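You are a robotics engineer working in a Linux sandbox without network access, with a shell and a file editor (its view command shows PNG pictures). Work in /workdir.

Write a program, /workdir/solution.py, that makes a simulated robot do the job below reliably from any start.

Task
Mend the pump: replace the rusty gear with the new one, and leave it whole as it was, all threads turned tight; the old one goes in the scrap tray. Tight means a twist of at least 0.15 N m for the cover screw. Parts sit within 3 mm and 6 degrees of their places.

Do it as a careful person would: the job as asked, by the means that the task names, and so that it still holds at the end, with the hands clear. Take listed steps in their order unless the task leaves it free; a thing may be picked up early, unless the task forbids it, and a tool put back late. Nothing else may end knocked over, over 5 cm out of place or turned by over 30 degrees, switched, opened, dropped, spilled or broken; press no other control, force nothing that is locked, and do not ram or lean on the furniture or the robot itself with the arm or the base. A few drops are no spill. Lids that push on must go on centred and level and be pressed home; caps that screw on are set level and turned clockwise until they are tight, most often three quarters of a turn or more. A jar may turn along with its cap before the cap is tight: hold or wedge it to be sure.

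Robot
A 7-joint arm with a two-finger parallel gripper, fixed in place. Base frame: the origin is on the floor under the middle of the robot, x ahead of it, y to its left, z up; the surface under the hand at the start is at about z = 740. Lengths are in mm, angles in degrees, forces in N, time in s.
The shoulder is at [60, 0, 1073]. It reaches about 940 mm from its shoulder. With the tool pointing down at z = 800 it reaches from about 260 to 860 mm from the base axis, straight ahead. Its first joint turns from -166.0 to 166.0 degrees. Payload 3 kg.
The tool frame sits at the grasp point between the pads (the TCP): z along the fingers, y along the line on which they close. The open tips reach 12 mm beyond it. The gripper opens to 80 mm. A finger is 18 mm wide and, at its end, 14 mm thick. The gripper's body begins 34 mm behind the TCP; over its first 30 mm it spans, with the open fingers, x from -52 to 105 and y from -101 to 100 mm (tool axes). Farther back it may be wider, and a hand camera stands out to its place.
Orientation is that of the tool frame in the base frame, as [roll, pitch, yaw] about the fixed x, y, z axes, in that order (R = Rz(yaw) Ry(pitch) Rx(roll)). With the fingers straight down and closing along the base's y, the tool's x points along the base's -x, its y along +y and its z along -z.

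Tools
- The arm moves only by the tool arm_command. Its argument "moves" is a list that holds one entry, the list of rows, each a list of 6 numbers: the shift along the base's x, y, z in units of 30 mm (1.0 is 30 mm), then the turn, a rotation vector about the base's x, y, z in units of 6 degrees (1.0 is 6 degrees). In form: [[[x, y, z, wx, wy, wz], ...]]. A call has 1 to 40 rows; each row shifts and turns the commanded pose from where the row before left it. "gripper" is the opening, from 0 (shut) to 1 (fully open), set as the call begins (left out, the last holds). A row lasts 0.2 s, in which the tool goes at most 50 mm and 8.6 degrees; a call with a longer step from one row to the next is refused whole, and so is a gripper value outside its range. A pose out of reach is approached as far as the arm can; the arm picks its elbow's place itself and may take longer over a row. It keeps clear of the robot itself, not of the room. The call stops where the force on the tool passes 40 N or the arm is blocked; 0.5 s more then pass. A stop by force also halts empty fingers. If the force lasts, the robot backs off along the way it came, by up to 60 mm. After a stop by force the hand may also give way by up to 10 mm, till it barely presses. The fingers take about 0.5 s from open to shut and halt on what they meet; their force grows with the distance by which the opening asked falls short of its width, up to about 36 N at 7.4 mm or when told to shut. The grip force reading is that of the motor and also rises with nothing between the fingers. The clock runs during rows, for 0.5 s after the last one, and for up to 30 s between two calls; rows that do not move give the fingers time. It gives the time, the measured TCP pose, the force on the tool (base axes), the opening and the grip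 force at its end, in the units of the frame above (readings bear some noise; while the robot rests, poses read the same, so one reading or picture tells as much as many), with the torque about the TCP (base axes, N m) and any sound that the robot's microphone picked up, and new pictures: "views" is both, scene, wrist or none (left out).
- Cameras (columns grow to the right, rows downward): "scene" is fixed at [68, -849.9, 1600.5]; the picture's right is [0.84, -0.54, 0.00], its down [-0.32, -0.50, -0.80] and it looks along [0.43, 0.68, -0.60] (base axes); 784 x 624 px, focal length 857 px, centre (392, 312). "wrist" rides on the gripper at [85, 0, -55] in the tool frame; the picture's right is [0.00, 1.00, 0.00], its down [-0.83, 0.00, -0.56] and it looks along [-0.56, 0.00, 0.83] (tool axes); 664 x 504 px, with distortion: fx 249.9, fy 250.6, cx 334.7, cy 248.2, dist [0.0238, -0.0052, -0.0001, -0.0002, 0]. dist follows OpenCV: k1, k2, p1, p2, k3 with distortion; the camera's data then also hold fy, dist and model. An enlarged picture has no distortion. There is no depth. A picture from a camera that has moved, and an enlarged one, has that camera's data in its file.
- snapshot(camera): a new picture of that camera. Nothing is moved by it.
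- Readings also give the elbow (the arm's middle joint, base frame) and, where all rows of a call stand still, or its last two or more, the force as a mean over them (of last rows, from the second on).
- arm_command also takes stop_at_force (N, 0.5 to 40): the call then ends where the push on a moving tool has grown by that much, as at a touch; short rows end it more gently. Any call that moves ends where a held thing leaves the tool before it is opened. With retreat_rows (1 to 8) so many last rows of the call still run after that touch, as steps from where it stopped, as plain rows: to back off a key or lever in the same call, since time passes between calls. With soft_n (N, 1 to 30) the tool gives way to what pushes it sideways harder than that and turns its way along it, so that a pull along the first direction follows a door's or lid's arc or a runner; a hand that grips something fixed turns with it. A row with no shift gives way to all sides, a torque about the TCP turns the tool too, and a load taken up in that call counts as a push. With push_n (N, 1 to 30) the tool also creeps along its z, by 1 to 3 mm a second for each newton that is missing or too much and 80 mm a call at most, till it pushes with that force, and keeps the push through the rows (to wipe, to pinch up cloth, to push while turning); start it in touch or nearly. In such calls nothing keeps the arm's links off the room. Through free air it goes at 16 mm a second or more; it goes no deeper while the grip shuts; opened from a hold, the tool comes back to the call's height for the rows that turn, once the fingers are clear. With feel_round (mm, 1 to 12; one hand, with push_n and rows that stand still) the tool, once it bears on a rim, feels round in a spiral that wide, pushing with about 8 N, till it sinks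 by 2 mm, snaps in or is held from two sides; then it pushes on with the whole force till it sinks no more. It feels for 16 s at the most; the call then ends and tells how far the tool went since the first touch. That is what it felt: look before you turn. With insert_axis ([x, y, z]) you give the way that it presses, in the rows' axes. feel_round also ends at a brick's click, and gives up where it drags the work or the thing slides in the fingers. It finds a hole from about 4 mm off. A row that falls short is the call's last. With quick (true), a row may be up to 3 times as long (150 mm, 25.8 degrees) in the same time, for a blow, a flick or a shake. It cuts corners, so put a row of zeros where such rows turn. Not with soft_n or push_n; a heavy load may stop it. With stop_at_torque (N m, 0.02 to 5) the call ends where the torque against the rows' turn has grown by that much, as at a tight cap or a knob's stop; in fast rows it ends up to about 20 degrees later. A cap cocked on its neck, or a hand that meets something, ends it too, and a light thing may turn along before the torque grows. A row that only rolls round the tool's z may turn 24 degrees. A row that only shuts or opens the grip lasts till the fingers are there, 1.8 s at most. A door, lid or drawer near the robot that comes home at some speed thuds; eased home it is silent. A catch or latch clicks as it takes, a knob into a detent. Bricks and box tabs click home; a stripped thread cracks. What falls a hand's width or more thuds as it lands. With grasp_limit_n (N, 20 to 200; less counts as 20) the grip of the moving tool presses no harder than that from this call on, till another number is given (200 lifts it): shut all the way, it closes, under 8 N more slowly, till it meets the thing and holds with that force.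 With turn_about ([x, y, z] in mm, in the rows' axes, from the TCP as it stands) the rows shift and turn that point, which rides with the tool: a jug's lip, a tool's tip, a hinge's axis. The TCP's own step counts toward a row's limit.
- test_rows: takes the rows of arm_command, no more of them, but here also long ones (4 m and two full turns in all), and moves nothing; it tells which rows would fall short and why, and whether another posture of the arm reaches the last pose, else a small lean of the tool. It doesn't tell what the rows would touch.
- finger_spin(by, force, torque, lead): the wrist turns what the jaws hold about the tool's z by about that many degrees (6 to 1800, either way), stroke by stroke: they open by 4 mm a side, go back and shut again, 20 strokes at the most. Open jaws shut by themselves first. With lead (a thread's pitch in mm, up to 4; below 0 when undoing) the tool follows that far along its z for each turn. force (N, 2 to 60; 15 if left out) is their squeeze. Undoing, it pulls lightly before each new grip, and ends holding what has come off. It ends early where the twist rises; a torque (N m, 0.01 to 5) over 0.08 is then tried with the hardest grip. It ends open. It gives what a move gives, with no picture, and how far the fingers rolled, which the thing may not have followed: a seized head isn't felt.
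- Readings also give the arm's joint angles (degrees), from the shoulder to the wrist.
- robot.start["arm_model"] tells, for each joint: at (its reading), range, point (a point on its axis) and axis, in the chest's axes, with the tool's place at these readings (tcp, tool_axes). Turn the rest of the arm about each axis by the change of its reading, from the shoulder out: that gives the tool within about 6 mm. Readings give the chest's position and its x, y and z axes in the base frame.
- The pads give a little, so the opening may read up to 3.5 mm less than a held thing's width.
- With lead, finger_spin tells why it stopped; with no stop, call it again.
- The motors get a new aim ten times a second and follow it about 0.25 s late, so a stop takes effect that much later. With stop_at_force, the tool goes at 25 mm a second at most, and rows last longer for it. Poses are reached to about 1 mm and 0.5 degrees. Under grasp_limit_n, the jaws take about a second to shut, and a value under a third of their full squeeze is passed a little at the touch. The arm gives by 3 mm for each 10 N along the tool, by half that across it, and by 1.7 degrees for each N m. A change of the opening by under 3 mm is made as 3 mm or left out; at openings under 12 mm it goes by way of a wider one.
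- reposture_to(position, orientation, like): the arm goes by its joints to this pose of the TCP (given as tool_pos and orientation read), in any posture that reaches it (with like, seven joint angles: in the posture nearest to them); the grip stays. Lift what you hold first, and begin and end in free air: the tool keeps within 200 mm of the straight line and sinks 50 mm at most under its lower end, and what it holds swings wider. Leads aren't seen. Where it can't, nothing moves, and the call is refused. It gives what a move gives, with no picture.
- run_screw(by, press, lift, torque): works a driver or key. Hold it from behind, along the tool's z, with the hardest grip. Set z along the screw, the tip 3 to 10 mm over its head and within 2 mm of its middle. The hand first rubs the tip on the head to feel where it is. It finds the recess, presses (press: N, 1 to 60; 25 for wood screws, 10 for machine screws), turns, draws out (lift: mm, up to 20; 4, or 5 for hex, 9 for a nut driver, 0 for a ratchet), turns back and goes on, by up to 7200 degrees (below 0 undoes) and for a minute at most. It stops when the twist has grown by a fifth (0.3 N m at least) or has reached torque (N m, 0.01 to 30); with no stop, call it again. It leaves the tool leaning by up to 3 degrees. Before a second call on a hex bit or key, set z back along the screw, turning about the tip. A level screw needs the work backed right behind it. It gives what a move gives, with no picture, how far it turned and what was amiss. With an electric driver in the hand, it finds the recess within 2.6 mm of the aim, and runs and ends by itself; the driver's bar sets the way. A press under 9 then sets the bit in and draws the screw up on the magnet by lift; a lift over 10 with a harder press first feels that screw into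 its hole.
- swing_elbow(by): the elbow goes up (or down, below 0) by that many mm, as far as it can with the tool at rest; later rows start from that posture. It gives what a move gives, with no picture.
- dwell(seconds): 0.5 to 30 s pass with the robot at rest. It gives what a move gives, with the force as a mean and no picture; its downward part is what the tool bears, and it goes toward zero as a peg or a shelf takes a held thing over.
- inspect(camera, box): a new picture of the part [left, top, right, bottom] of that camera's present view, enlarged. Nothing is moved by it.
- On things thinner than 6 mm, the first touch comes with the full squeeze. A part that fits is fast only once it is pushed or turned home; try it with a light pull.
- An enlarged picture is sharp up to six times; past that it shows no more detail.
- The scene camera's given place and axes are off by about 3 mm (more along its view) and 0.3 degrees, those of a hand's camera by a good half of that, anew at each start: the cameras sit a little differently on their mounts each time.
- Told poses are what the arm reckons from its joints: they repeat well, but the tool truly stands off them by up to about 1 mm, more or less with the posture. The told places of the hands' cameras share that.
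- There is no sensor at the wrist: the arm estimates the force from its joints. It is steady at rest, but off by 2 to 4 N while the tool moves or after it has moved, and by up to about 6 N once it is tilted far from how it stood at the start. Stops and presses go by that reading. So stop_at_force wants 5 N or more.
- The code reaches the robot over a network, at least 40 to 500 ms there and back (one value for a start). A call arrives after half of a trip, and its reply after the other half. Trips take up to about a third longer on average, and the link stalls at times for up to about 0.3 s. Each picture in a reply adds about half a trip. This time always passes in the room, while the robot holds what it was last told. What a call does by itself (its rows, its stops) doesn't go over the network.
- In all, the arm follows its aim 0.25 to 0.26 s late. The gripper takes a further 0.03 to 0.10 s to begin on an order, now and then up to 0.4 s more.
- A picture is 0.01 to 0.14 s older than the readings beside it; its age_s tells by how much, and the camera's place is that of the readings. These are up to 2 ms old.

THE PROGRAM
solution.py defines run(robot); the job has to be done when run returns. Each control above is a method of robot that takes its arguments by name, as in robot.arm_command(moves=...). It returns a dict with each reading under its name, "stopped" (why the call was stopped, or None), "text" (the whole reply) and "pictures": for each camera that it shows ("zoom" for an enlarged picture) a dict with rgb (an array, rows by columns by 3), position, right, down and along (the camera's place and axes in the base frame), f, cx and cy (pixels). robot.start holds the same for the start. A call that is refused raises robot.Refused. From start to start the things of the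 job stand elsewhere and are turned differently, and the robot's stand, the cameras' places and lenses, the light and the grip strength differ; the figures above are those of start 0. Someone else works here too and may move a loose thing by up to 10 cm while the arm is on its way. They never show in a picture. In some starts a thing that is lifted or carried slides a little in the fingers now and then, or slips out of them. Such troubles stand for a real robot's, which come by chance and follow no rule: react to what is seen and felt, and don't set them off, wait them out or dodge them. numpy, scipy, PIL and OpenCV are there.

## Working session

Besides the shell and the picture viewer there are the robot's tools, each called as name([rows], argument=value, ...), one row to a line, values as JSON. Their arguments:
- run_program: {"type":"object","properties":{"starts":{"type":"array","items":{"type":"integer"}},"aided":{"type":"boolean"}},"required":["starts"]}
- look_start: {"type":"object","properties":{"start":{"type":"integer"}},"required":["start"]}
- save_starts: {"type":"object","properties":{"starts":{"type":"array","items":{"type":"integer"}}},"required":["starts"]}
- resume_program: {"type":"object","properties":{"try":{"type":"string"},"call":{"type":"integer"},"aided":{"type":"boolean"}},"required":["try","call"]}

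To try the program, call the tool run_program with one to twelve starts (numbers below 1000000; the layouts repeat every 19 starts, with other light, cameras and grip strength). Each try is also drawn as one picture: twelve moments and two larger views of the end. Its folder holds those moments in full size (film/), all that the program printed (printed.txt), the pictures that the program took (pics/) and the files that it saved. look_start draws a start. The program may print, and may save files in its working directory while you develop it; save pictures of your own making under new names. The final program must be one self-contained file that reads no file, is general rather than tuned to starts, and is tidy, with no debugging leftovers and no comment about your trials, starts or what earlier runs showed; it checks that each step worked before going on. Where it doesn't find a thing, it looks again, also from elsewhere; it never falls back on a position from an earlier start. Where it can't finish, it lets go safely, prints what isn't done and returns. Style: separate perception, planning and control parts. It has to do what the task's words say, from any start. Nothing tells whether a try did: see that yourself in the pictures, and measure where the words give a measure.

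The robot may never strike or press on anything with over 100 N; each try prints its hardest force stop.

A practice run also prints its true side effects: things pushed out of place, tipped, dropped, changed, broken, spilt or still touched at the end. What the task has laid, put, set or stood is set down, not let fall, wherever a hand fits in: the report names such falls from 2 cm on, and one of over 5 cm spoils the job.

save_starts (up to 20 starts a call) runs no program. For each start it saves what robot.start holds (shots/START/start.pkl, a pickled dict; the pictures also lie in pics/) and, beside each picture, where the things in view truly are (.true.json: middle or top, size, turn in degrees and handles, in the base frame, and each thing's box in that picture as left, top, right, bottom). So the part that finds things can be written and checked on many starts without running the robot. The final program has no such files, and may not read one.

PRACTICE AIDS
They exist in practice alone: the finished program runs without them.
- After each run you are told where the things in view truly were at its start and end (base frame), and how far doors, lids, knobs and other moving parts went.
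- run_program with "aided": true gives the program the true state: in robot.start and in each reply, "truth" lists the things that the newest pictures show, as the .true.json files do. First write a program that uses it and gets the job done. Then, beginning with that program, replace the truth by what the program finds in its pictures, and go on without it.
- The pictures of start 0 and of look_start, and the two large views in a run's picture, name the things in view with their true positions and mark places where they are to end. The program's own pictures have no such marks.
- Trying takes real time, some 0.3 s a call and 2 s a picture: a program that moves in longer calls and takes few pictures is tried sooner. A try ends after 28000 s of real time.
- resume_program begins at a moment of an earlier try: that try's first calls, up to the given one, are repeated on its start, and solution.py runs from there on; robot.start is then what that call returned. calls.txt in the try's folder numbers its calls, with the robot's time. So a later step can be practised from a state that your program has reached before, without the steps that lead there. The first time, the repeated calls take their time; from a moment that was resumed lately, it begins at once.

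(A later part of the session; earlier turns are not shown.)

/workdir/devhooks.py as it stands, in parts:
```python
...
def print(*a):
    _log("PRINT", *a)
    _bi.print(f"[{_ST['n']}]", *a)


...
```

run_program(starts=[57,58], aided=true)

```text
start 57: the program ran to its end; ended at 1973 s after 938 calls; force stops 0; side effects: none; picture: runs/018_start57/film.png
truly, at the start (base frame, mm): drive gear middle [608.0, 65.0, 795.0], turned -90.0 degrees; new gear middle [559.0, -94.0, 764.0], turned 97.0 degrees; pump cover middle [608.0, 50.0, 800.0], turned -90.0 degrees; cover screw middle [589.0, 89.0, 801.0], turned -90.0 degrees; cover screw middle [627.0, 89.0, 801.0], turned -90.0 degrees; cover screw middle [589.0, 11.0, 801.0], turned -90.0 degrees; cover screw middle [627.0, 11.0, 801.0], turned -90.0 degrees; pump scrap top [538.0, -220.0, 744.0], turned -90.0 degrees; scrap tray middle [538.0, -220.0, 752.0], turned -90.0 degrees
truly, at the end (base frame, mm): drive gear middle [608.0, 65.0, 795.0], turned -82.0 degrees; pump cover middle [608.0, 50.0, 800.0], turned -90.0 degrees; cover screw middle [589.0, 89.0, 801.0], turned -109.0 degrees; cover screw middle [627.0, 89.0, 801.0], turned 68.0 degrees; cover screw middle [589.0, 11.0, 801.0], turned -157.0 degrees; cover screw middle [627.0, 11.0, 801.0], turned -56.0 degrees; rusty gear middle [539.0, -225.0, 768.0], turned -82.0 degrees; pump scrap top [538.0, -220.0, 744.0], turned -90.0 degrees; scrap tray middle [538.0, -220.0, 752.0], turned -90.0 degrees; leaflet middle [945.0, -8.0, 873.0], turned -93.0 degrees; yellow hex key middle [558.0, 410.0, 805.0], turned -90.0 degrees; die spring middle [803.0, 310.0, 765.0], turned -84.0 degrees
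[207] A screw still holds the cover.
[250] A screw still holds the cover.
[297] A screw still holds the cover.
[339] A screw still holds the cover.
[381] A screw still holds the cover.
[425] A screw still holds the cover.
[468] A screw still holds the cover.
[513] A screw still holds the cover.
[557] A screw still holds the cover.
[600] A screw still holds the cover.
[938] The pump is mended.

start 58: the program ran to its end; ended at 1542 s after 685 calls; force stops 0; side effects: none; picture: runs/018_start58/film.png
truly, at the start (base frame, mm): drive gear middle [349.0, 582.0, 795.0], turned -45.0 degrees; new gear middle [378.0, 445.0, 764.0], turned -81.0 degrees; pump cover middle [359.0, 571.0, 800.0], turned -45.0 degrees; cover screw middle [318.0, 585.0, 801.0], turned -45.0 degrees; cover screw middle [345.0, 612.0, 801.0], turned -45.0 degrees; cover screw middle [373.0, 530.0, 801.0], turned -45.0 degrees; cover screw middle [400.0, 557.0, 801.0], turned -45.0 degrees; pump scrap top [501.0, 331.0, 744.0], turned -45.0 degrees; scrap tray middle [501.0, 331.0, 752.0], turned -45.0 degrees
truly, at the end (base frame, mm): drive gear middle [349.0, 582.0, 795.0], turned -45.0 degrees; new gear middle [378.0, 445.0, 764.0], turned -81.0 degrees; pump cover middle [360.0, 571.0, 800.0], turned -44.0 degrees; cover screw middle [318.0, 585.0, 806.0], turned -121.0 degrees; cover screw middle [345.0, 612.0, 806.0], turned 180.0 degrees; cover screw middle [373.0, 530.0, 806.0], turned -71.0 degrees; cover screw middle [400.0, 557.0, 806.0], turned 76.0 degrees; pump scrap top [501.0, 331.0, 744.0], turned -45.0 degrees; leaflet middle [637.0, 739.0, 873.0], turned -40.0 degrees; scrap tray middle [501.0, 331.0, 752.0], turned -45.0 degrees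; yellow hex key middle [69.0, 791.0, 805.0], turned -45.0 degrees; die spring middle [313.0, 893.0, 765.0], turned -39.0 degrees
[181] A screw still holds the cover.
[226] A screw still holds the cover.
[276] A screw still holds the cover.
[323] A screw still holds the cover.
[367] A screw still holds the cover.
[413] A screw still holds the cover.
[456] A screw still holds the cover.
[498] A screw still holds the cover.
[544] A screw still holds the cover.
[591] A screw still holds the cover.
[635] A screw still holds the cover.
[681] A screw still holds the cover.
[685] Not done: taking the cover off; putting the rusty gear in the scrap tray; fitting the new gear; putting the cover on; tightening the screws
```

```bash
cd /workdir; cut -c1-220 runs/018_start57/log.txt | head -60; echo ...; cut -c1-220 runs/018_start57/log.txt | tail -95
```

```text
[14 20s] fit_pump 0.73 [607.3  49.1 790. ] yaw 0.11 tilt 0.06 mount [-0.2  1.7  1.3] [ 2.  -0.4 -0.2] 
[17 35s] push_down P[ -0.4 -23.6  33.3] yaw -0.0 tilt 0.1 
[31 55s] fit_pump 0.73 [607.3  49.  791. ] yaw 0.12 tilt 0.14 mount [-0.1  2.   0.5] [ 1.5 -0.5 -0.3] 
[31 55s] find_tray 0.54 P[ -69.3 -274.3  -50. ] yaw 90.0 tilt 0.0 
[37 69s] fit_gear 0.50 P[ -49.3 -144.   -28.8] yaw 37.0 tilt 0.3 (4c)
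[37 69s] find_gear new gear | true@37 P[ -48.6 -142.9  -27. ] yaw 97.0 tilt 0 (4c)
[37 69s] take_stock [607.3  48.9 791. ] 0.1 | true@37 P[0.7 1.1 9. ] yaw -90.0 tilt 0 (12c)
[43 82s] fit_cover 0.85 P[-0.1  0.1 -0. ] yaw -0.0 tilt 0.0 
[43 82s] find_cover  | true@43 P[0.7 1.1 9. ] yaw -90.0 tilt 0 
[71 155s] turn_screw 0 1 undone 1740 
[122 248s] turn_screw 2 1 undone 1540 
[150 317s] turn_screw 1 1 undone 1740 
[202 412s] turn_screw 3 1 undone 1540 
[206 421s] take cover P[-0.  0. 16.] yaw 90.0 tilt 0.0 width 58 gap 58.0 miss [0.5 0.3 0.1] 
[207 422s]   stop: stopped in row 5: the force on the tool changed by as much as was asked; the commanded pose now lies on the ro F [0.1, -0.6, -4.3] gap 58.0
[207 422s] lift False z 811.5 
[207 422s] PRINT A screw still holds the cover.
[210 426s] take_cover_off ==== False (3c)
[216 435s] fit_cover 0.82 P[-0.2  0.2 -0.2] yaw 0.2 tilt 0.2 
[216 435s] find_cover  | true@216 P[0.7 1.1 9. ] yaw -89.0 tilt 0 
[223 451s] turn_screw 0 1 undone 2030 
[230 468s] turn_screw 2 1 undone 1650 
[237 486s] turn_screw 1 1 undone 2030 
[244 500s] turn_screw 3 1 undone 1650 
[249 510s] take cover P[-0.2  0.2 15.8] yaw 90.2 tilt 0.2 width 58 gap 58.0 miss [ 0.7 -0.  -0.3] 
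[250 512s]   stop: stopped in row 5: the force on the tool changed by as much as was asked; the commanded pose now lies on the ro F [0.4, 0.4, -2.7] gap 58.0
[250 512s] lift False z 811.2 
[250 512s] PRINT A screw still holds the cover.
[253 516s] take_cover_off ==== False 
[259 524s] fit_cover 0.81 P[-0.1  0.1 -0.1] yaw 0.0 tilt 0.1 
[259 524s] find_cover  | true@259 P[0.7 1.1 9. ] yaw -90.0 tilt 0 
[266 541s] turn_screw 0 1 undone 2320 
[275 560s] turn_screw 2 1 undone 1760 
[282 578s] turn_screw 1 1 undone 2320 
[289 592s] turn_screw 3 1 undone 1760 
[296 604s] take cover P[-0.1  0.  15.9] yaw 90.0 tilt 0.1 width 58 gap 58.0 miss [ 0.1 -0.2  0.3] 
[297 605s]   stop: stopped in row 4: the force on the tool changed by as much as was asked; the commanded pose now lies on the ro F [0.8, 0.6, -3.8] gap 58.0
[297 605s] lift False z 811.2 
[297 605s] PRINT A screw still holds the cover.
[300 610s] take_cover_off ==== False 
[306 619s] fit_cover 0.81 P[-0.4  0.3  0. ] yaw 0.1 tilt 0.7 
[306 619s] find_cover  | true@306 P[0.7 1.1 9. ] yaw -90.0 tilt 0 
[313 636s] turn_screw 0 1 undone 2610 
[320 652s] turn_screw 2 1 undone 1870 
[327 670s] turn_screw 1 1 undone 2610 
[334 686s] turn_screw 3 1 undone 1870 
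[338 694s] take cover P[-0.2  0.2 16. ] yaw 90.1 tilt 0.7 width 58 gap 58.2 miss [ 0.6  0.4 -0.1] 
[339 696s]   stop: stopped in row 5: the force on the tool changed by as much as was asked; the commanded pose now lies on the ro F [0.2, 0.4, -3.0] gap 58.2
[339 696s] lift False z 811.5 
[339 696s] PRINT A screw still holds the cover.
[342 700s] take_cover_off ==== False 
[348 709s] fit_cover 0.80 P[-0.2 -0.  -0.1] yaw 0.2 tilt 0.3 
[348 709s] find_cover  | true@348 P[0.7 1.1 9. ] yaw -89.0 tilt 0 
[355 725s] turn_screw 0 1 undone 2900 
[362 742s] turn_screw 2 1 undone 1980 
[369 760s] turn_screw 1 1 undone 2900 
[376 775s] turn_screw 3 1 undone 1980 
[380 784s] take cover P[-0.1 -0.  15.9] yaw 90.2 tilt 0.3 width 58 gap 58.0 miss [0.3 0.3 0.2] 
[381 786s]   stop: stopped in row 5: the force on the tool changed by as much as was asked; the commanded pose now lies on the ro F [1.6, -1.9, -6.5] gap 58.0
[381 786s] lift False z 812.0 
...
[516 1063s] take_cover_off ==== False 
[522 1072s] fit_cover 0.79 P[-0.6  0.4 -0. ] yaw -0.0 tilt 0.7 
[522 1072s] find_cover  | true@522 P[0.7 1.1 9. ] yaw -90.0 tilt 0 
[530 1088s] turn_screw 0 1 undone 4060 
[537 1106s] turn_screw 2 1 undone 2420 
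[545 1125s] turn_screw 1 1 undone 4060 
[552 1140s] turn_screw 3 1 undone 2420 
[556 1148s] take cover P[-0.4  0.3 16. ] yaw 90.0 tilt 0.7 width 58 gap 58.2 miss [0.3 0.3 0.6] 
[557 1150s]   stop: stopped in row 4: the force on the tool changed by as much as was asked; the commanded pose now lies on the ro F [1.7, -0.5, -4.0] gap 58.2
[557 1150s] lift False z 811.8 
[557 1150s] PRINT A screw still holds the cover.
[560 1154s] take_cover_off ==== False 
[566 1163s] fit_cover 0.79 P[-0.6  0.4 -0.1] yaw 0.2 tilt 0.4 
[566 1163s] find_cover  | true@566 P[-0.3  1.2  9. ] yaw -90.0 tilt 0 
[573 1179s] turn_screw 0 1 undone 4350 
[581 1196s] turn_screw 2 1 undone 2530 
[588 1214s] turn_screw 1 1 undone 4350 
[595 1229s] turn_screw 3 1 undone 2530 
[599 1238s] take cover P[-0.5  0.3 15.9] yaw 90.2 tilt 0.4 width 58 gap 58.0 miss [0.7 0.3 0.2] 
[600 1239s]   stop: stopped in row 4: the force on the tool changed by as much as was asked; the commanded pose now lies on the ro F [1.6, 0.3, -3.7] gap 58.0
[600 1239s] lift False z 811.8 
[600 1239s] PRINT A screw still holds the cover.
[603 1243s] take_cover_off ==== False 
[609 1252s] fit_cover 0.82 P[-0.6 -0.1  0.1] yaw -0.0 tilt 0.5 
[609 1252s] find_cover  | true@609 P[-0.3  1.2  9. ] yaw -90.0 tilt 0 
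[617 1269s] turn_screw 0 1 undone 4640 
[624 1286s] turn_screw 2 1 undone 2640 
[631 1304s] turn_screw 1 1 undone 4640 
[638 1319s] turn_screw 3 1 undone 2640 
[642 1328s] take cover P[-0.5 -0.1 16.1] yaw 90.0 tilt 0.5 width 58 gap 58.2 miss [-0.   0.2  0.4] 
[643 1331s] lift True z 858.6 
[643 1331s] choose_landing cover P[-108.9   84.7  -50. ] yaw -0.0 tilt 0.0 (5c)
[645 1340s] fit_held 0.66 moved [ 0.1  0.2 -0.2] turned [ 0.1  0.1 -0.6] 
[647 1344s]   stop: stopped in row 8: the force on the tool changed by as much as was asked; the commanded pose now lies on the ro F [-0.2, -0.5, -3.1] gap 58.0
[649 1347s] take_cover_off ==== False (8c)
[655 1356s] fit_cover 0.68 P[-109.3   84.4  -49.8] yaw -0.4 tilt 1.3 
[655 1356s] find_cover  | true@655 P[-108.1   85.4  -41. ] yaw -90.0 tilt 0 
[655 1356s] take_cover_off ==== True 
[661 1368s] fit_idler 0.72 P[ -0.2 -14.9 -10.3] yaw 8.5 tilt 0.7 
[661 1368s] find_gear rusty gear | true@661 P[  0.6 -13.9  -9. ] yaw -82.0 tilt 0 
[665 1376s] take rusty gear P[ -0.4 -15.1  13.7] yaw 95.3 tilt 0.7 width 12 gap 11.3 miss [ 0.1  0.3 -0.1] 
[666 1379s] lift True z 841.3 
[666 1379s] choose_landing rusty gear P[ -69.3 -274.1  -24. ] yaw 8.5 tilt 0.5 
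[669 1384s] find_tray 0.68 P[ -72.2 -268.5  -50. ] yaw 92.3 tilt 0.0 
[671 1386s] fit_held 0.43 moved [ 0.5  0.3 -0.7] turned [-0.1 -1.3  0.3] 
[673 1390s]   stop: stopped in row 7: the force on the tool changed by as much as was asked; the commanded pose now lies on the ro F [-0.6, 0.2, 0.6] gap 11.3
[675 1393s] scrap_old_gear ==== False (3c)
[681 1402s] fit_gear 0.62 P[ -69.8 -274.7  -24.2] yaw 38.1 tilt 0.2 
[681 1402s] find_gear rusty gear | true@681 P[ -68.9 -273.7  -23. ] yaw -82.0 tilt 0 
[683 1402s] find_tray 0.44 P[ -73.3 -247.2  -50. ] yaw 93.1 tilt 0.0 
[683 1402s] scrap_old_gear ==== True (3c)
[689 1415s] fit_gear 0.50 P[ -49.3 -143.8  -28.4] yaw 37.0 tilt 0.2 
[689 1415s] find_gear new gear | true@689 P[ -48.6 -142.7  -27. ] yaw 97.0 tilt 0 
[694 1430s] take new gear P[ -49.3 -143.8   -4.4] yaw -71.0 tilt 0.2 width 12 gap 11.5 miss [-0.5 -0.3  0. ] 
[695 1431s] lift True z 794.2 
[695 1431s] choose_landing new gear P[ -0. -15. -10.] yaw -141.5 tilt 0.0 
[697 1438s] fit_held 0.31 moved [ 2.3  0.5 -0.7] turned [ 0.  -1.5 -0. ] 
[701 1452s]   stop: stopped in row 5: it sank and bears again, or is held from two sides; the commanded pose is now the measured o F [1.3, 1.9, -0.9] gap 11.5
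[701 1452s] push_down P[ -0.2 -13.6  13.5] yaw 110.5 tilt 1.4 
[703 1455s] fit_new_gear ==== False (4c)
[709 1464s] fit_idler 0.72 P[ -0.  -14.9 -10.7] yaw 9.3 tilt 1.2 
[709 1464s] find_gear new gear | true@709 P[  0.6 -13.9  -9. ] yaw -81.0 tilt 0 
[709 1464s] fit_new_gear ==== True 
[715 1474s] fit_cover 0.65 P[-109.3   84.5  -50. ] yaw -0.4 tilt 0.2 
[715 1474s] find_cover  | true@715 P[-108.1   85.4  -41. ] yaw -90.0 tilt 0 
[720 1484s] take cover P[-109.2   84.5  -34. ] yaw 89.6 tilt 0.2 width 58 gap 58.0 miss [-0.3 -0.2 -0.4] 
[721 1486s] lift True z 768.1 
[723 1490s] fit_held 0.64 moved [ 0.8  0.5 -0.6] turned [-0.1  0.3 -0.7] 
[727 1502s]   stop: stopped in row 5: it sank and bears again, or is held from two sides; the commanded pose is now the measured o F [-1.0, 1.6, -3.4] gap 58.0
[727 1502s] push_down P[ 0.9 -0.3 15.5] yaw 90.0 tilt 0.4 
[729 1506s] put_cover_on ==== False 
[735 1515s] fit_cover 0.80 P[ 0.3 -0.4 -0.1] yaw -0.0 tilt 0.4 
[735 1515s] find_cover  | true@735 P[0.7 1.1 9. ] yaw -90.0 tilt 0 
[735 1515s] put_cover_on ==== True 
[741 1525s] fit_cover 0.80 P[ 0.2 -0.3 -0.1] yaw -0.0 tilt 0.4 
[741 1525s] find_cover  | true@741 P[0.7 1.1 9. ] yaw -90.0 tilt 0 
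[741 1525s] fit_heads 5.2/0.84 4.6/0.79 5.0/0.80 5.4/0.81 
[760 1583s] turn_screw 0 -1 undone 4640 
[806 1671s] turn_screw 2 -1 undone 2640 
[823 1722s] turn_screw 1 -1 undone 4640 
[868 1816s] turn_screw 3 -1 undone 2640 
[868 1816s] tighten_screws ==== False 
[874 1825s] fit_cover 0.81 P[ 0.4 -0.  -0.1] yaw -0.0 tilt 0.6 
[874 1825s] find_cover  | true@874 P[0.7 1.1 9. ] yaw -90.0 tilt 0 
[874 1825s] fit_heads 0.2/0.86 -0.4/0.85 -0.2/0.85 0.0/0.85 
[882 1853s] turn_screw 0 -1 undone 4640 
[905 1896s] turn_screw 2 -1 undone 2640 
[915 1922s] turn_screw 1 -1 undone 4640 
[931 1959s] turn_screw 3 -1 undone 2640 
[931 1959s] tighten_screws ==== False 
[937 1968s] fit_cover 0.82 P[ 0.2 -0.2  0.1] yaw 0.0 tilt 0.2 
[937 1968s] find_cover  | true@937 P[0.7 1.1 9. ] yaw -90.0 tilt 0 
[937 1968s] fit_heads -0.3/0.78 -0.2/0.84 -0.1/0.83 0.1/0.84 
[937 1968s] tighten_screws ==== True 
[938 1973s] PRINT The pump is mended.
```

```bash
cd /workdir; for r in 007_start19 008_start19; do echo "=== $r"; sed -n '/^def run/,$p' runs/$r/solution.py; done; for r in runs/007_start* runs/008_start*; do echo $r; tail -n 9 $r/printed.txt | cut -c1-200; done | head -90
```

```text
=== 007_start19
def run(robot):
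    a=Arm(robot)
    P,th=pumpframe(robot.start)
    def G(r):
        g=get(r,'new gear'); return g[0] if g else None
    def rel(tag,r):
        g=G(r)
        print(tag,r['time_s'],'gf',r['grasp_force'],'gap',r['finger_gap'],None if g is None else (np.round(np.array(g['centre'])-r['tool_pos'],0).tolist(),g['yaw'],g['tilt']),r['stopped'] or '',[l for l in r['text'].split('\n') if 'sound' in l or 'hear' in l])
    g0=np.array(G(robot.start)['centre'])
    for k in range(3):
        g=np.array(G(a.last)['centre'])
        r=a.go([g[0],g[1],870],down(th),gripper=0.4,views='wrist' if k==0 else 'none')
        g=np.array(G(r)['centre']); print('moved',g-g0)
        r=a.go([g[0],g[1],810]); g2=np.array(G(r)['centre']); print('moved',g2-g)
        if np.linalg.norm(g2-g)>2:
            g=g2; a.go([a.p[0],a.p[1],870]); a.go([g[0],g[1],870]); a.go([g[0],g[1],810])
        r=a.go([g[0],g[1],786],step=10)
        r=a.go(gripper=0); rel('grip',r)
        r=a.go([g[0],g[1],880],step=25); rel('lift',r)
        lost=False
        for q in (P(-100,0,880),P(0,-150,880),P(100,100,880),[g[0],g[1],880]):
            r=a.go(q,step=30); rel(' carry',r)
            if r['finger_gap']<5: lost=True; break
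        if lost:
            r=robot.dwell(seconds=1); rel('lost',r); print(G(r)); r=robot.snapshot(camera='wrist'); return
        d=np.array(G(r)['centre'])-r['tool_pos']
        r=a.go([g[0],g[1],764-d[2]+8],step=25); rel('low',r)
        r=a.go([g[0],g[1],764-d[2]-2],stop_at_force=6,step=3); rel('set',r)
        r=a.go(gripper=0.4); r=a.go([g[0],g[1],850]); rel('left',r)
        if G(r)['tilt']>5: return
        g0=np.array(G(r)['centre'])
=== 008_start19
def run(robot):
    a=Arm(robot)
    P,th=pumpframe(robot.start)
    def scr(r,c):
        s=min(get(r,'cover screw'),key=lambda x:np.linalg.norm(np.array(x['centre'])[:2]-c[:2])); return (s['centre'],s['yaw'],s['tilt'])
    a.move(P(0,0,900),th,gripper=18/80,views='wrist')
    for sx,sy in [(-19,-39),(19,-39),(19,39),(-19,39)]:
        c=P(sx,sy,824.2)
        a.move(P(sx,sy,860),a.yaw)
        lo=a.yaw+a.j7-105; hi=a.yaw+a.j7+195
        if sy>0:
            mid=th+np.degrees(np.arctan2(15-sy,-sx))
            mid+=180*np.round(((lo+hi)/2-mid)/180)
            lo,hi=mid-55,mid+55
        a.roll(lo-a.yaw); a.settle(P(sx,sy,850)); r=a.settle(c,step=12); show('at',r)
        done=0; span=hi-lo
        while True:
            dz=span/360*1.25
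            r=a.roll(span,(0,0,dz),wait=2,gripper=0); done+=span
            print(int(done),r['tool_pos'],r['ft_force'],r['finger_gap'],r['grasp_force'],r['joint angles'][6],scr(r,c),r['stopped'] or '')
            if done>1480:
                z=a.pos[2]
                r=a.send([[0,0,2/30,0,0,0]]*2); show('pull',r); free=a.pos[2]-z>2.5
                r=a.send([[0,0,-2/30,0,0,0]]*2)
                if free or done>2200: break
            r=a.roll(lo-a.yaw,(0,0,-dz),wait=2,gripper=18/80)
            if r['stopped']: show('back',r)
        a.grip(18); r=a.move(P(sx,sy,860),step=20); print(scr(r,c))
    a.move(P(0,0,870),th+90,gripper=72/80,views='wrist')
    a.settle(P(0,0,845)); a.settle(P(0,0,806),step=12); r=a.grip(0,views='wrist'); show('cover',r); truth(r)
    r=a.move(P(0,0,866),step=10,views='wrist',stop_at_force=20); show('lift',r); truth(r)
runs/007_start19
moved [0. 0. 0.]
grip 43.6 gf 28.9 gap 11.5 ([0.0, -0.0, -22.0], 99.0, 1)  []
lift 45.0 gf 28.5 gap 11.5 ([1.0, -0.0, -22.0], 99.0, 0)  []
 carry 46.8 gf 28.5 gap 11.5 ([1.0, 0.0, -22.0], 99.0, 0)  []
 carry 48.8 gf 28.9 gap 11.5 ([1.0, -0.0, -22.0], 99.0, 0)  []
 carry 51.1 gf 29.4 gap 11.5 ([1.0, 0.0, -22.0], 99.0, 0)  []
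 carry 53.6 gf 22.4 gap 0.0 ([22.0, 32.0, -111.0], 101.0, 1) stopped in row 10: the held thing left the tool; the commanded pose is now the measured one []
lost 55.2 gf 22.4 gap 0.0 ([44.0, 26.0, -119.0], -4.0, 46)  []
{'name': 'new gear', 'centre': [602.0, -66.0, 760.0], 'size': [35.0, 35.0, 48.0], 'yaw': -4.0, 'tilt': 46, 'foot_top_z': [731.0, 790.0]}
runs/007_start20
grip 44.0 gf 34.0 gap 11.5 ([-0.0, 0.0, -22.0], -81.0, 0)  []
lift 45.4 gf 34.2 gap 11.5 ([-1.0, -1.0, -22.0], -81.0, 0)  []
 carry 46.9 gf 33.9 gap 11.5 ([-0.0, 0.0, -22.0], -81.0, 0)  []
 carry 48.9 gf 34.0 gap 11.5 ([-0.0, -1.0, -22.0], -81.0, 0)  []
 carry 51.4 gf 34.2 gap 11.5 ([-1.0, -0.0, -22.0], -81.0, 0)  []
 carry 53.9 gf 34.1 gap 11.5 ([-1.0, -0.0, -22.0], -81.0, 0)  []
low 55.3 gf 33.8 gap 11.5 ([-0.0, -1.0, -22.0], -81.0, 0)  []
set 56.8 gf 34.1 gap 11.5 ([-0.0, -0.0, -22.0], -81.0, 0)  []
left 59.0 gf 0.2 gap 32.4 ([-1.0, -0.0, -85.0], -81.0, 0)  []
runs/007_start21
grip 46.3 gf 40.2 gap 11.2 ([-0.0, 0.0, -22.0], -92.0, 0)  []
lift 47.8 gf 40.0 gap 11.2 ([0.0, 0.0, -22.0], -92.0, 0)  []
 carry 50.2 gf 39.8 gap 11.2 ([0.0, 0.0, -22.0], -92.0, 0)  []
 carry 52.3 gf 40.3 gap 11.2 ([1.0, 0.0, -22.0], -92.0, 0)  []
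 carry 54.9 gf 39.5 gap 11.2 ([0.0, 0.0, -22.0], -92.0, 0)  []
 carry 56.2 gf 39.9 gap 11.2 ([-0.0, -0.0, -22.0], -92.0, 0)  []
low 57.7 gf 40.0 gap 11.2 ([0.0, -0.0, -22.0], -92.0, 0)  []
set 59.2 gf 40.2 gap 11.2 ([-0.0, -0.0, -22.0], -92.0, 0)  []
left 61.4 gf 0.0 gap 32.2 ([0.0, 0.0, -85.0], -93.0, 0)  []
runs/007_start22
moved [0. 0. 0.]
moved [0. 0. 0.]
grip 6.1 gf 30.7 gap 11.4 ([-0.0, -1.0, -22.0], 62.0, 0)  []
lift 7.6 gf 22.9 gap 0.0 ([0.0, 1.0, -94.0], 54.0, 0) stopped in row 4: the held thing left the tool; the commanded pose is now the measured one []
 carry 9.8 gf 22.4 gap 0.0 ([180.0, 70.0, -116.0], 54.0, 0)  []
lost 11.7 gf 22.3 gap 0.0 ([180.0, 70.0, -116.0], 54.0, 0)  []
{'name': 'new gear', 'centre': [539.0, 429.0, 764.0], 'size': [35.0, 35.0, 48.0], 'yaw': 54.0, 'tilt': 0, 'foot_top_z': [740.0, 788.0]}
runs/007_start23
set 20.1 gf 34.8 gap 11.2 ([0.0, 0.0, -23.0], -7.0, 1)  []
left 22.1 gf 0.0 gap 32.3 ([1.0, 0.0, -86.0], -7.0, 0)  []
moved [0. 0. 0.]
moved [0. 0. 0.]
grip 26.7 gf 24.9 gap 0.0 ([-34.0, 84.0, -23.0], -7.0, 0)  []
lift 28.2 gf 25.4 gap 0.0 ([-33.0, 85.0, -117.0], -7.0, 0)  []
 carry 29.6 gf 24.8 gap 0.0 ([35.0, -3.0, -116.0], -7.0, 0)  []
lost 31.3 gf 25.1 gap 0.0 ([35.0, -3.0, -117.0], -7.0, 0)  []
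{'name': 'new gear', 'centre': [428.0, 484.0, 764.0], 'size': [35.0, 35.0, 48.0], 'yaw': -7.0, 'tilt': 0, 'foot_top_z': [740.0, 788.0]}
runs/007_start24
moved [0. 0. 0.]
moved [66. 15. -7.]
grip 11.4 gf 24.0 gap 0.0 ([6.0, -2.0, -30.0], -43.0, 90)  []
lift 13.0 gf 24.0 gap 0.0 ([-3.0, 7.0, -123.0], 137.0, 90)  []
 carry 16.1 gf 23.7 gap 0.0 ([280.0, 112.0, -123.0], 137.0, 90)  []
lost 17.9 gf 24.0 gap 0.0 ([280.0, 112.0, -123.0], 137.0, 90)  []
{'name': 'new gear', 'centre': [639.0, 543.0, 757.0], 'size': [35.0, 35.0, 48.0], 'yaw': 137.0, 'tilt': 90, 'foot_top_z': [735.0, 780.0]}
runs/007_start25
grip 43.5 gf 37.7 gap 11.5 ([-0.0, 0.0, -22.0], -55.0, 0)  []
lift 44.9 gf 37.7 gap 11.5 ([-0.0, 1.0, -22.0], -55.0, 0)  []
 carry 46.7 gf 37.9 gap 11.5 ([0.0, 0.0, -22.0], -55.0, 0)  []
 carry 48.6 gf 38.1 gap 11.5 ([-0.0, -0.0, -22.0], -55.0, 0)  []
 carry 51.0 gf 37.9 gap 11.5 ([0.0, 0.0, -22.0], -55.0, 0)  []
 carry 53.8 gf 38.1 gap 11.5 ([1.0, 0.0, -22.0], -55.0, 0)  []
low 55.5 gf 37.8 gap 11.5 ([0.0, 0.0, -22.0], -55.0, 0)  []
set 57.1 gf 38.2 gap 11.5 ([0.0, -0.0, -22.0], -55.0, 0) stopped in row 4: the force on the tool changed by as much as was asked; the commanded pose now lies on the row's line, as far along as the too
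left 59.1 gf 0.1 gap 32.4 ([0.0, 0.0, -86.0], -55.0, 0)  []
runs/007_start26
grip 46.2 gf 31.3 gap 11.6 ([0.0, 0.0, -22.0], 10.0, 0)  []
lift 47.6 gf 30.5 gap 11.6 ([0.0, 0.0, -22.0], 10.0, 0)  []
 carry 50.0 gf 30.6 gap 11.6 ([0.0, 0.0, -22.0], 10.0, 0)  []
 carry 52.2 gf 31.4 gap 11.6 ([-0.0, 1.0, -22.0], 10.0, 0)  []
 carry 54.6 gf 31.4 gap 11.6 ([0.0, 0.0, -21.0], 10.0, 0)  []
 carry 56.9 gf 31.8 gap 11.6 ([0.0, 0.0, -21.0], 10.0, 0)  []
low 58.3 gf 30.8 gap 11.6 ([0.0, -0.0, -22.0], 10.0, 0)  []
set 59.8 gf 30.9 gap 11.6 ([0.0, 0.0, -22.0], 10.0, 0) stopped in row 4: the force on the tool changed by as much as was asked; the commanded pose now lies on the row's line, as far along as the tool 
left 61.9 gf 0.0 gap 32.3 ([-0.0, 0.0, -85.0], 10.0, 0)  []
runs/007_start27
grip 6.7 gf 33.0 gap 11.5 ([0.0, 1.0, -22.0], -19.0, 0)  []
lift 8.3 gf 33.4 gap 11.5 ([1.0, 0.0, -22.0], -19.0, 0)  []
 carry 10.6 gf 32.6 gap 11.5 ([0.0, 0.0, -22.0], -19.0, 0)  []
 carry 12.8 gf 33.3 gap 11.5 ([0.0, -0.0, -21.0], -19.0, 0)  []
 carry 15.2 gf 33.1 gap 11.5 ([-0.0, -0.0, -22.0], -19.0, 0)  []
 carry 16.8 gf 33.4 gap 11.5 ([0.0, 0.0, -22.0], -19.0, 0)  []
low 18.4 gf 33.0 gap 11.5 ([-1.0, -1.0, -21.0], -19.0, 3)  []
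set 19.7 gf 33.3 gap 11.5 ([-1.0, -1.0, -21.0], -18.0, 5) stopped in row 3: the force on the tool passed its limit at 42 N (the readings are from after the stop); the commanded pose is now the measure
left 22.9 gf 0.0 gap 32.4 ([122.0, -25.0, -92.0], -32.0, 90)  []
runs/007_start28
grip 53.8 gf 43.7 gap 11.2 ([0.0, -0.0, -22.0], -25.0, 1)  []
lift 55.3 gf 42.6 gap 11.2 ([-0.0, -0.0, -23.0], -25.0, 1)  []
 carry 58.6 gf 43.0 gap 11.2 ([0.0, 0.0, -22.0], -25.0, 1)  []
```

```bash
cd /workdir; cat > rec.py <<'E'
import pickle,sys,numpy as np
def load(run): return pickle.load(open(f'/workdir/runs/{run}/rec.pkl','rb'))
def show(run,a,b,names=()):
    np.set_printoptions(precision=1,suppress=True,linewidth=220)
    R=load(run)
    for i in range(a,min(b+1,len(R))):
        n,kw,r=R[i]; kw=dict(kw); m=kw.pop('moves',None)
        s=f"{i} {n[:4]} "
        if m: m=np.array(m[0]); s+=f"{len(m)}r {m.sum(0)*[30,30,30,6,6,6]} { {k:(round(v,2) if isinstance(v,float) else v) for k,v in kw.items() if k!='insert_axis'} } -> {r['tool_pos']} {r['orientation']} F{r['ft_force']} gap {r['finger_gap']} {(r['stopped'] or '')[:50]}"
        for x in r.get('truth') or []:
            if any(k in x['name'] for k in names): s+=f" | {x['centre']} {x['yaw']} t{x['tilt']}"
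        print(s)
if __name__=='__main__': show(sys.argv[1],int(sys.argv[2]),int(sys.argv[3]),sys.argv[4:])
E
python rec.py 018_start57 60 71; python rec.py 018_start57 211 244 screw | cut -c1-250
```

```text
60 arm_ 1r [-1.1  0.1 -0.3 -0.1 -0.1  0.9] {} -> [587.5, 10.1, 825.3] [179.8, 0.3, 81.8] F[-1.3, 0.7, -0.2] gap 17.4 
61 arm_ 1r [ 0.9 -0.3  0.2  0.3  0.2 -0.7] {} -> [588.7, 9.3, 825.4] [-179.8, -0.1, 81.2] F[-0.4, 0.9, -0.9] gap 17.4 
62 arm_ 15r [  0.   0.   1.   0.   0. 290.] {'gripper': 0.0} -> [587.5, 10.7, 826.5] [-179.9, -0.2, 11.3] F[-4.7, 3.1, -0.9] gap 11.8 
63 arm_ 3r [0. 0. 5. 0. 0. 0.] {} -> [587.5, 10.7, 826.6] [-179.9, -0.1, 11.1] F[1.0, 3.2, -14.3] gap 11.8 
64 arm_ 1r [ 0.   0.  -0.1  0.  -0.1  0.2] {} -> [587.5, 10.7, 826.6] [-179.9, -0.1, 11.1] F[0.8, 3.4, -14.2] gap 11.8 
65 arm_ 15r [   0.     0.    -1.1    0.     0.  -290. ] {'gripper': 0.23} -> [588.7, 10.3, 830.3] [179.9, -0.5, 80.8] F[-2.0, 0.3, -0.5] gap 17.6 
66 arm_ 1r [-0.3 -0.5 -4.8 -0.5  0.2  0.3] {} -> [587.9, 9.5, 825.7] [-179.8, -0.2, 81.4] F[0.0, -0.3, -0.5] gap 17.6 
67 arm_ 15r [  0.   0.   1.   0.   0. 290.] {'gripper': 0.0} -> [587.5, 10.4, 827.3] [-179.9, 0.0, 12.0] F[-1.7, 3.0, -0.3] gap 12.0 
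68 arm_ 3r [0. 0. 5. 0. 0. 0.] {} -> [587.7, 9.6, 832.5] [-179.9, -0.1, 11.5] F[0.1, 0.1, -1.3] gap 12.0 
69 arm_ 2r [-0.2  0.8 -4.2 -0.   0.1  0.5] {} -> [588.0, 10.4, 827.8] [-179.9, 0.0, 12.0] F[-1.0, 1.2, 0.6] gap 12.0 
70 arm_ 1r [0. 0. 0. 0. 0. 0.] {'gripper': 0.23} -> [588.0, 9.9, 827.8] [-179.9, 0.0, 12.0] F[-1.0, -1.0, 0.5] gap 17.8 
71 arm_ 6r [ 0.  0. 25.  0.  0.  0.] {} -> [588.0, 9.6, 853.0] [-179.8, 0.0, 12.0] F[-0.8, 0.3, -1.3] gap 17.8 
211 arm_ 5r [-0.2 -0.5 38.8  0.2  0.   4.9] {'gripper': 1.0} -> [607.6, 48.6, 886.8] [179.9, 0.1, -85.3] F[0.2, -0.3, -2.5] gap 80.0  | [589.0, 89.0, 806.0] 56.0 t0 | [627.0, 89.0, 806.0] 18.0 t0 | [589.0, 11.0, 806.0] -151.0 t0 | [627.0, 11.0, 806.0
212 insp  | [589.0, 89.0, 806.0] 56.0 t0 | [627.0, 89.0, 806.0] 18.0 t0 | [589.0, 11.0, 806.0] -151.0 t0 | [627.0, 11.0, 806.0] -146.0 t0
213 arm_ 13r [ -0.2  -0.   -0.6  -0.2  -0.  -74.6] {'gripper': 1.0} -> [607.6, 48.6, 886.0] [-179.9, 0.1, -159.7] F[0.5, 0.7, 0.0] gap 80.0  | [589.0, 89.0, 806.0] 56.0 t0 | [627.0, 89.0, 806.0] 18.0 t0 | [589.0, 11.0, 806.0] -151.0 t0 | [627.0, 11.0
214 insp  | [589.0, 89.0, 806.0] 56.0 t0 | [627.0, 89.0, 806.0] 18.0 t0 | [589.0, 11.0, 806.0] -151.0 t0 | [627.0, 11.0, 806.0] -146.0 t0
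215 arm_ 13r [ -0.2  -0.    0.2   0.1   0.1 -75.2] {'gripper': 1.0} -> [607.4, 48.2, 885.5] [179.9, 0.1, 125.0] F[-0.7, -0.1, -1.2] gap 80.0  | [589.0, 89.0, 806.0] 56.0 t0 | [627.0, 89.0, 806.0] 18.0 t0 | [589.0, 11.0, 806.0] -151.0 t0 | [627.0, 11.
216 insp  | [589.0, 89.0, 806.0] 56.0 t0 | [627.0, 89.0, 806.0] 18.0 t0 | [589.0, 11.0, 806.0] -151.0 t0 | [627.0, 11.0, 806.0] -146.0 t0
217 arm_ 9r [-19.  -38.4 -35.    0.1   0.1 -43.9] {'gripper': 0.23} -> [588.8, 10.6, 851.0] [179.9, -0.3, 81.0] F[1.2, -0.3, -0.5] gap 18.1  | [589.0, 89.0, 806.0] 56.0 t0 | [627.0, 89.0, 806.0] 18.0 t0 | [589.0, 11.0, 806.0] -151.0 t0 | [627.0, 11.0
218 arm_ 9r [ -0.4  -0.8 -25.5  -0.3   0.1   0.1] {'stop_at_force': 9.0} -> [588.1, 9.9, 825.4] [-179.7, 0.0, 81.1] F[-1.0, 0.3, 0.2] gap 18.1  | [589.0, 89.0, 806.0] 56.0 t0 | [627.0, 89.0, 806.0] 18.0 t0 | [589.0, 11.0, 806.0] -151.0 t0 | [627.0, 1
219 arm_ 15r [  0.   0.   1.   0.   0. 290.] {'gripper': 0.0} -> [588.2, 10.7, 826.9] [-179.7, 0.0, 11.2] F[-0.5, 3.2, -0.5] gap 11.8  | [589.0, 89.0, 806.0] 56.0 t0 | [627.0, 89.0, 806.0] 18.0 t0 | [589.0, 11.0, 806.0] -148.0 t0 | [627.0, 11.0, 806.
220 arm_ 3r [0. 0. 5. 0. 0. 0.] {} -> [588.0, 9.2, 830.9] [-179.8, 0.0, 11.1] F[0.1, 0.2, -1.9] gap 11.8  | [589.0, 89.0, 806.0] 56.0 t0 | [627.0, 89.0, 806.0] 18.0 t0 | [589.0, 10.0, 810.0] -148.0 t0 | [627.0, 11.0, 806.0] -146.0 t0
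221 arm_ 2r [ 0.2  1.5 -3.   0.1  0.   0.1] {} -> [588.3, 11.0, 829.0] [-179.8, 0.0, 11.0] F[0.4, 0.0, -0.6] gap 11.8  | [589.0, 89.0, 806.0] 56.0 t0 | [627.0, 89.0, 806.0] 18.0 t0 | [589.0, 11.0, 808.0] -148.0 t0 | [627.0, 11.0, 806.0] -146.0 t0
222 arm_ 1r [0. 0. 0. 0. 0. 0.] {'gripper': 0.23} -> [588.3, 10.9, 829.0] [-179.8, 0.0, 11.5] F[-0.4, -0.3, -1.4] gap 17.6  | [589.0, 89.0, 806.0] 56.0 t0 | [627.0, 89.0, 806.0] 18.0 t0 | [589.0, 11.0, 806.0] -148.0 t0 | [627.0, 11.0, 806.0] -146.0 t
223 arm_ 6r [ 0.  0. 25.  0.  0.  0.] {} -> [588.4, 11.2, 853.7] [-179.8, 0.0, 11.5] F[0.3, -0.4, -2.6] gap 17.6  | [589.0, 89.0, 806.0] 56.0 t0 | [627.0, 89.0, 806.0] 18.0 t0 | [589.0, 11.0, 806.0] -148.0 t0 | [627.0, 11.0, 806.0] -146.0 t0
224 arm_ 28r [  37.8   76.7    2.1   -0.3    0.3 -194.7] {'gripper': 0.23} -> [627.2, 89.0, 856.1] [-180.0, 0.2, 176.4] F[0.2, 0.0, -2.0] gap 17.6  | [589.0, 89.0, 806.0] 56.0 t0 | [627.0, 89.0, 806.0] 18.0 t0 | [589.0, 11.0, 806.0] -148.0 t0 | [627.
225 arm_ 10r [ -1.   -1.1 -30.6   0.    0.2   0.4] {'stop_at_force': 9.0} -> [626.6, 87.9, 825.4] [-180.0, 0.1, 177.0] F[0.5, -0.5, -0.8] gap 17.6  | [589.0, 89.0, 806.0] 56.0 t0 | [627.0, 89.0, 806.0] 18.0 t0 | [589.0, 11.0, 806.0] -148.0 t0 | [627.
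226 arm_ 7r [  0.    0.    0.4   0.    0.  110. ] {'gripper': 0.0} -> [627.2, 87.9, 826.4] [-179.9, -0.1, -73.0] F[1.5, 1.1, -1.1] gap 11.5  | [589.0, 89.0, 806.0] 56.0 t0 | [627.0, 89.0, 806.0] 19.0 t0 | [589.0, 11.0, 806.0] -148.0 t0 | [627.0, 11.0
227 arm_ 3r [0. 0. 5. 0. 0. 0.] {} -> [626.6, 88.2, 831.5] [-179.9, -0.1, -73.1] F[-0.6, 0.4, -1.6] gap 11.5  | [589.0, 89.0, 806.0] 56.0 t0 | [626.0, 90.0, 811.0] 19.0 t0 | [589.0, 11.0, 806.0] -148.0 t0 | [627.0, 11.0, 806.0] -146.0 t0
228 arm_ 2r [ 0.6 -0.3 -4.1  0.  -0.   0.1] {} -> [627.3, 87.7, 826.8] [-179.9, -0.1, -73.1] F[1.0, 1.5, -2.4] gap 11.8  | [589.0, 89.0, 806.0] 56.0 t0 | [627.0, 89.0, 806.0] 19.0 t0 | [589.0, 11.0, 806.0] -148.0 t0 | [627.0, 11.0, 806.0] -146.0 t0
229 arm_ 1r [0. 0. 0. 0. 0. 0.] {'gripper': 0.23} -> [627.2, 87.5, 826.7] [-179.9, -0.1, -72.9] F[-0.6, -0.1, -0.7] gap 17.6  | [589.0, 89.0, 806.0] 56.0 t0 | [627.0, 89.0, 806.0] 19.0 t0 | [589.0, 11.0, 806.0] -148.0 t0 | [627.0, 11.0, 806.0] -146.0
230 arm_ 6r [ 0.  0. 25.  0.  0.  0.] {} -> [627.3, 87.4, 851.9] [-179.9, -0.1, -72.9] F[-0.3, -0.6, -3.0] gap 17.6  | [589.0, 89.0, 806.0] 56.0 t0 | [627.0, 89.0, 806.0] 19.0 t0 | [589.0, 11.0, 806.0] -148.0 t0 | [627.0, 11.0, 806.0] -146.0 t0
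231 arm_ 29r [  -0.9  -77.5   -1.4    0.3    0.  -206.1] {'gripper': 0.23} -> [627.0, 10.0, 849.7] [179.9, 0.0, 81.0] F[-0.4, 1.4, -0.7] gap 17.6  | [589.0, 89.0, 806.0] 56.0 t0 | [627.0, 89.0, 806.0] 19.0 t0 | [589.0, 11.0, 806.0] -148.0 t0 | [627.0
232 arm_ 8r [ -0.6  -0.1 -24.2   0.    0.1   0. ] {'stop_at_force': 9.0} -> [626.6, 10.0, 825.6] [179.9, 0.0, 81.1] F[-0.8, 0.7, -0.1] gap 17.6  | [589.0, 89.0, 806.0] 56.0 t0 | [627.0, 89.0, 806.0] 19.0 t0 | [589.0, 11.0, 806.0] -148.0 t0 | [627.0, 
233 arm_ 15r [  0.   0.   1.   0.   0. 290.] {'gripper': 0.0} -> [626.6, 10.9, 827.4] [-179.9, 0.0, 11.2] F[0.5, 5.1, 0.9] gap 11.5  | [589.0, 89.0, 806.0] 56.0 t0 | [627.0, 89.0, 806.0] 19.0 t0 | [589.0, 11.0, 806.0] -148.0 t0 | [627.0, 11.0, 806.0]
234 arm_ 3r [0. 0. 5. 0. 0. 0.] {} -> [626.2, 9.3, 831.5] [-179.9, 0.0, 11.1] F[0.2, 1.4, -1.5] gap 11.5  | [589.0, 89.0, 806.0] 56.0 t0 | [627.0, 89.0, 806.0] 19.0 t0 | [589.0, 11.0, 806.0] -148.0 t0 | [627.0, 10.0, 811.0] -144.0 t0
235 arm_ 2r [ 0.4  1.6 -3.1 -0.   0.   0.1] {} -> [626.8, 11.5, 828.4] [-179.9, 0.0, 11.0] F[-0.6, -0.5, -0.3] gap 11.5  | [589.0, 89.0, 806.0] 56.0 t0 | [627.0, 89.0, 806.0] 19.0 t0 | [589.0, 11.0, 806.0] -148.0 t0 | [627.0, 12.0, 808.0] -145.0 t0
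236 arm_ 1r [0. 0. 0. 0. 0. 0.] {'gripper': 0.23} -> [626.7, 11.5, 828.6] [-179.9, 0.0, 11.0] F[-0.5, -0.2, -0.2] gap 17.6  | [589.0, 89.0, 806.0] 56.0 t0 | [627.0, 89.0, 806.0] 19.0 t0 | [589.0, 11.0, 806.0] -148.0 t0 | [627.0, 12.0, 806.0] -145.0 t
237 arm_ 6r [ 0.  0. 25.  0.  0.  0.] {} -> [627.0, 11.7, 853.7] [-179.9, 0.0, 11.1] F[-1.5, 0.6, -2.0] gap 17.6  | [589.0, 89.0, 806.0] 56.0 t0 | [627.0, 89.0, 806.0] 19.0 t0 | [589.0, 11.0, 806.0] -148.0 t0 | [627.0, 12.0, 806.0] -145.0 t0
238 arm_ 18r [ -38.8   76.1    2.1   -0.1    0.1 -117.6] {'gripper': 0.23} -> [588.7, 88.3, 855.6] [-179.9, 0.1, -106.5] F[-0.3, 0.2, -0.9] gap 17.6  | [589.0, 89.0, 806.0] 56.0 t0 | [627.0, 89.0, 806.0] 19.0 t0 | [589.0, 11.0, 806.0] -148.0 t0 | [62
239 arm_ 10r [ -0.5  -0.5 -30.1  -0.1   0.1  -0. ] {'stop_at_force': 9.0} -> [588.1, 87.4, 825.7] [179.7, -0.3, -106.5] F[-0.7, -0.2, -1.1] gap 17.6  | [589.0, 89.0, 806.0] 56.0 t0 | [627.0, 89.0, 806.0] 19.0 t0 | [589.0, 11.0, 806.0] -148.0 t0 | [62
240 arm_ 7r [  0.    0.    0.4   0.    0.  110. ] {'gripper': 0.0} -> [588.0, 88.7, 826.4] [179.9, -0.3, 3.9] F[0.7, 3.8, 1.3] gap 12.4  | [589.0, 89.0, 806.0] 57.0 t0 | [627.0, 89.0, 806.0] 19.0 t0 | [589.0, 11.0, 806.0] -148.0 t0 | [627.0, 12.0, 80
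241 arm_ 3r [0. 0. 5. 0. 0. 0.] {} -> [587.2, 87.2, 830.7] [179.7, -0.2, 3.5] F[-0.6, 0.4, -1.3] gap 12.2  | [588.0, 88.0, 811.0] 57.0 t0 | [627.0, 89.0, 806.0] 19.0 t0 | [589.0, 11.0, 806.0] -148.0 t0 | [627.0, 12.0, 806.0] -145.0 t0
242 arm_ 2r [ 0.8  1.5 -3.3  0.2 -0.1  0.4] {} -> [588.3, 88.9, 827.5] [-179.8, 0.0, 3.9] F[-1.1, -0.5, -1.8] gap 12.2  | [589.0, 89.0, 808.0] 57.0 t0 | [627.0, 89.0, 806.0] 19.0 t0 | [589.0, 11.0, 806.0] -148.0 t0 | [627.0, 12.0, 806.0] -145.0 t0
243 arm_ 1r [0. 0. 0. 0. 0. 0.] {'gripper': 0.23} -> [588.3, 88.9, 827.6] [-179.8, 0.0, 3.9] F[-0.2, -0.6, -1.5] gap 18.3  | [589.0, 89.0, 806.0] 57.0 t0 | [627.0, 89.0, 806.0] 19.0 t0 | [589.0, 11.0, 806.0] -148.0 t0 | [627.0, 12.0, 806.0] -145.0 t0
244 arm_ 6r [ 0.  0. 25.  0.  0.  0.] {} -> [588.7, 88.5, 852.4] [-179.8, 0.0, 3.9] F[-0.5, -0.4, -2.4] gap 18.3  | [589.0, 89.0, 806.0] 57.0 t0 | [627.0, 89.0, 806.0] 19.0 t0 | [589.0, 11.0, 806.0] -148.0 t0 | [627.0, 12.0, 806.0] -145.0 t0
```

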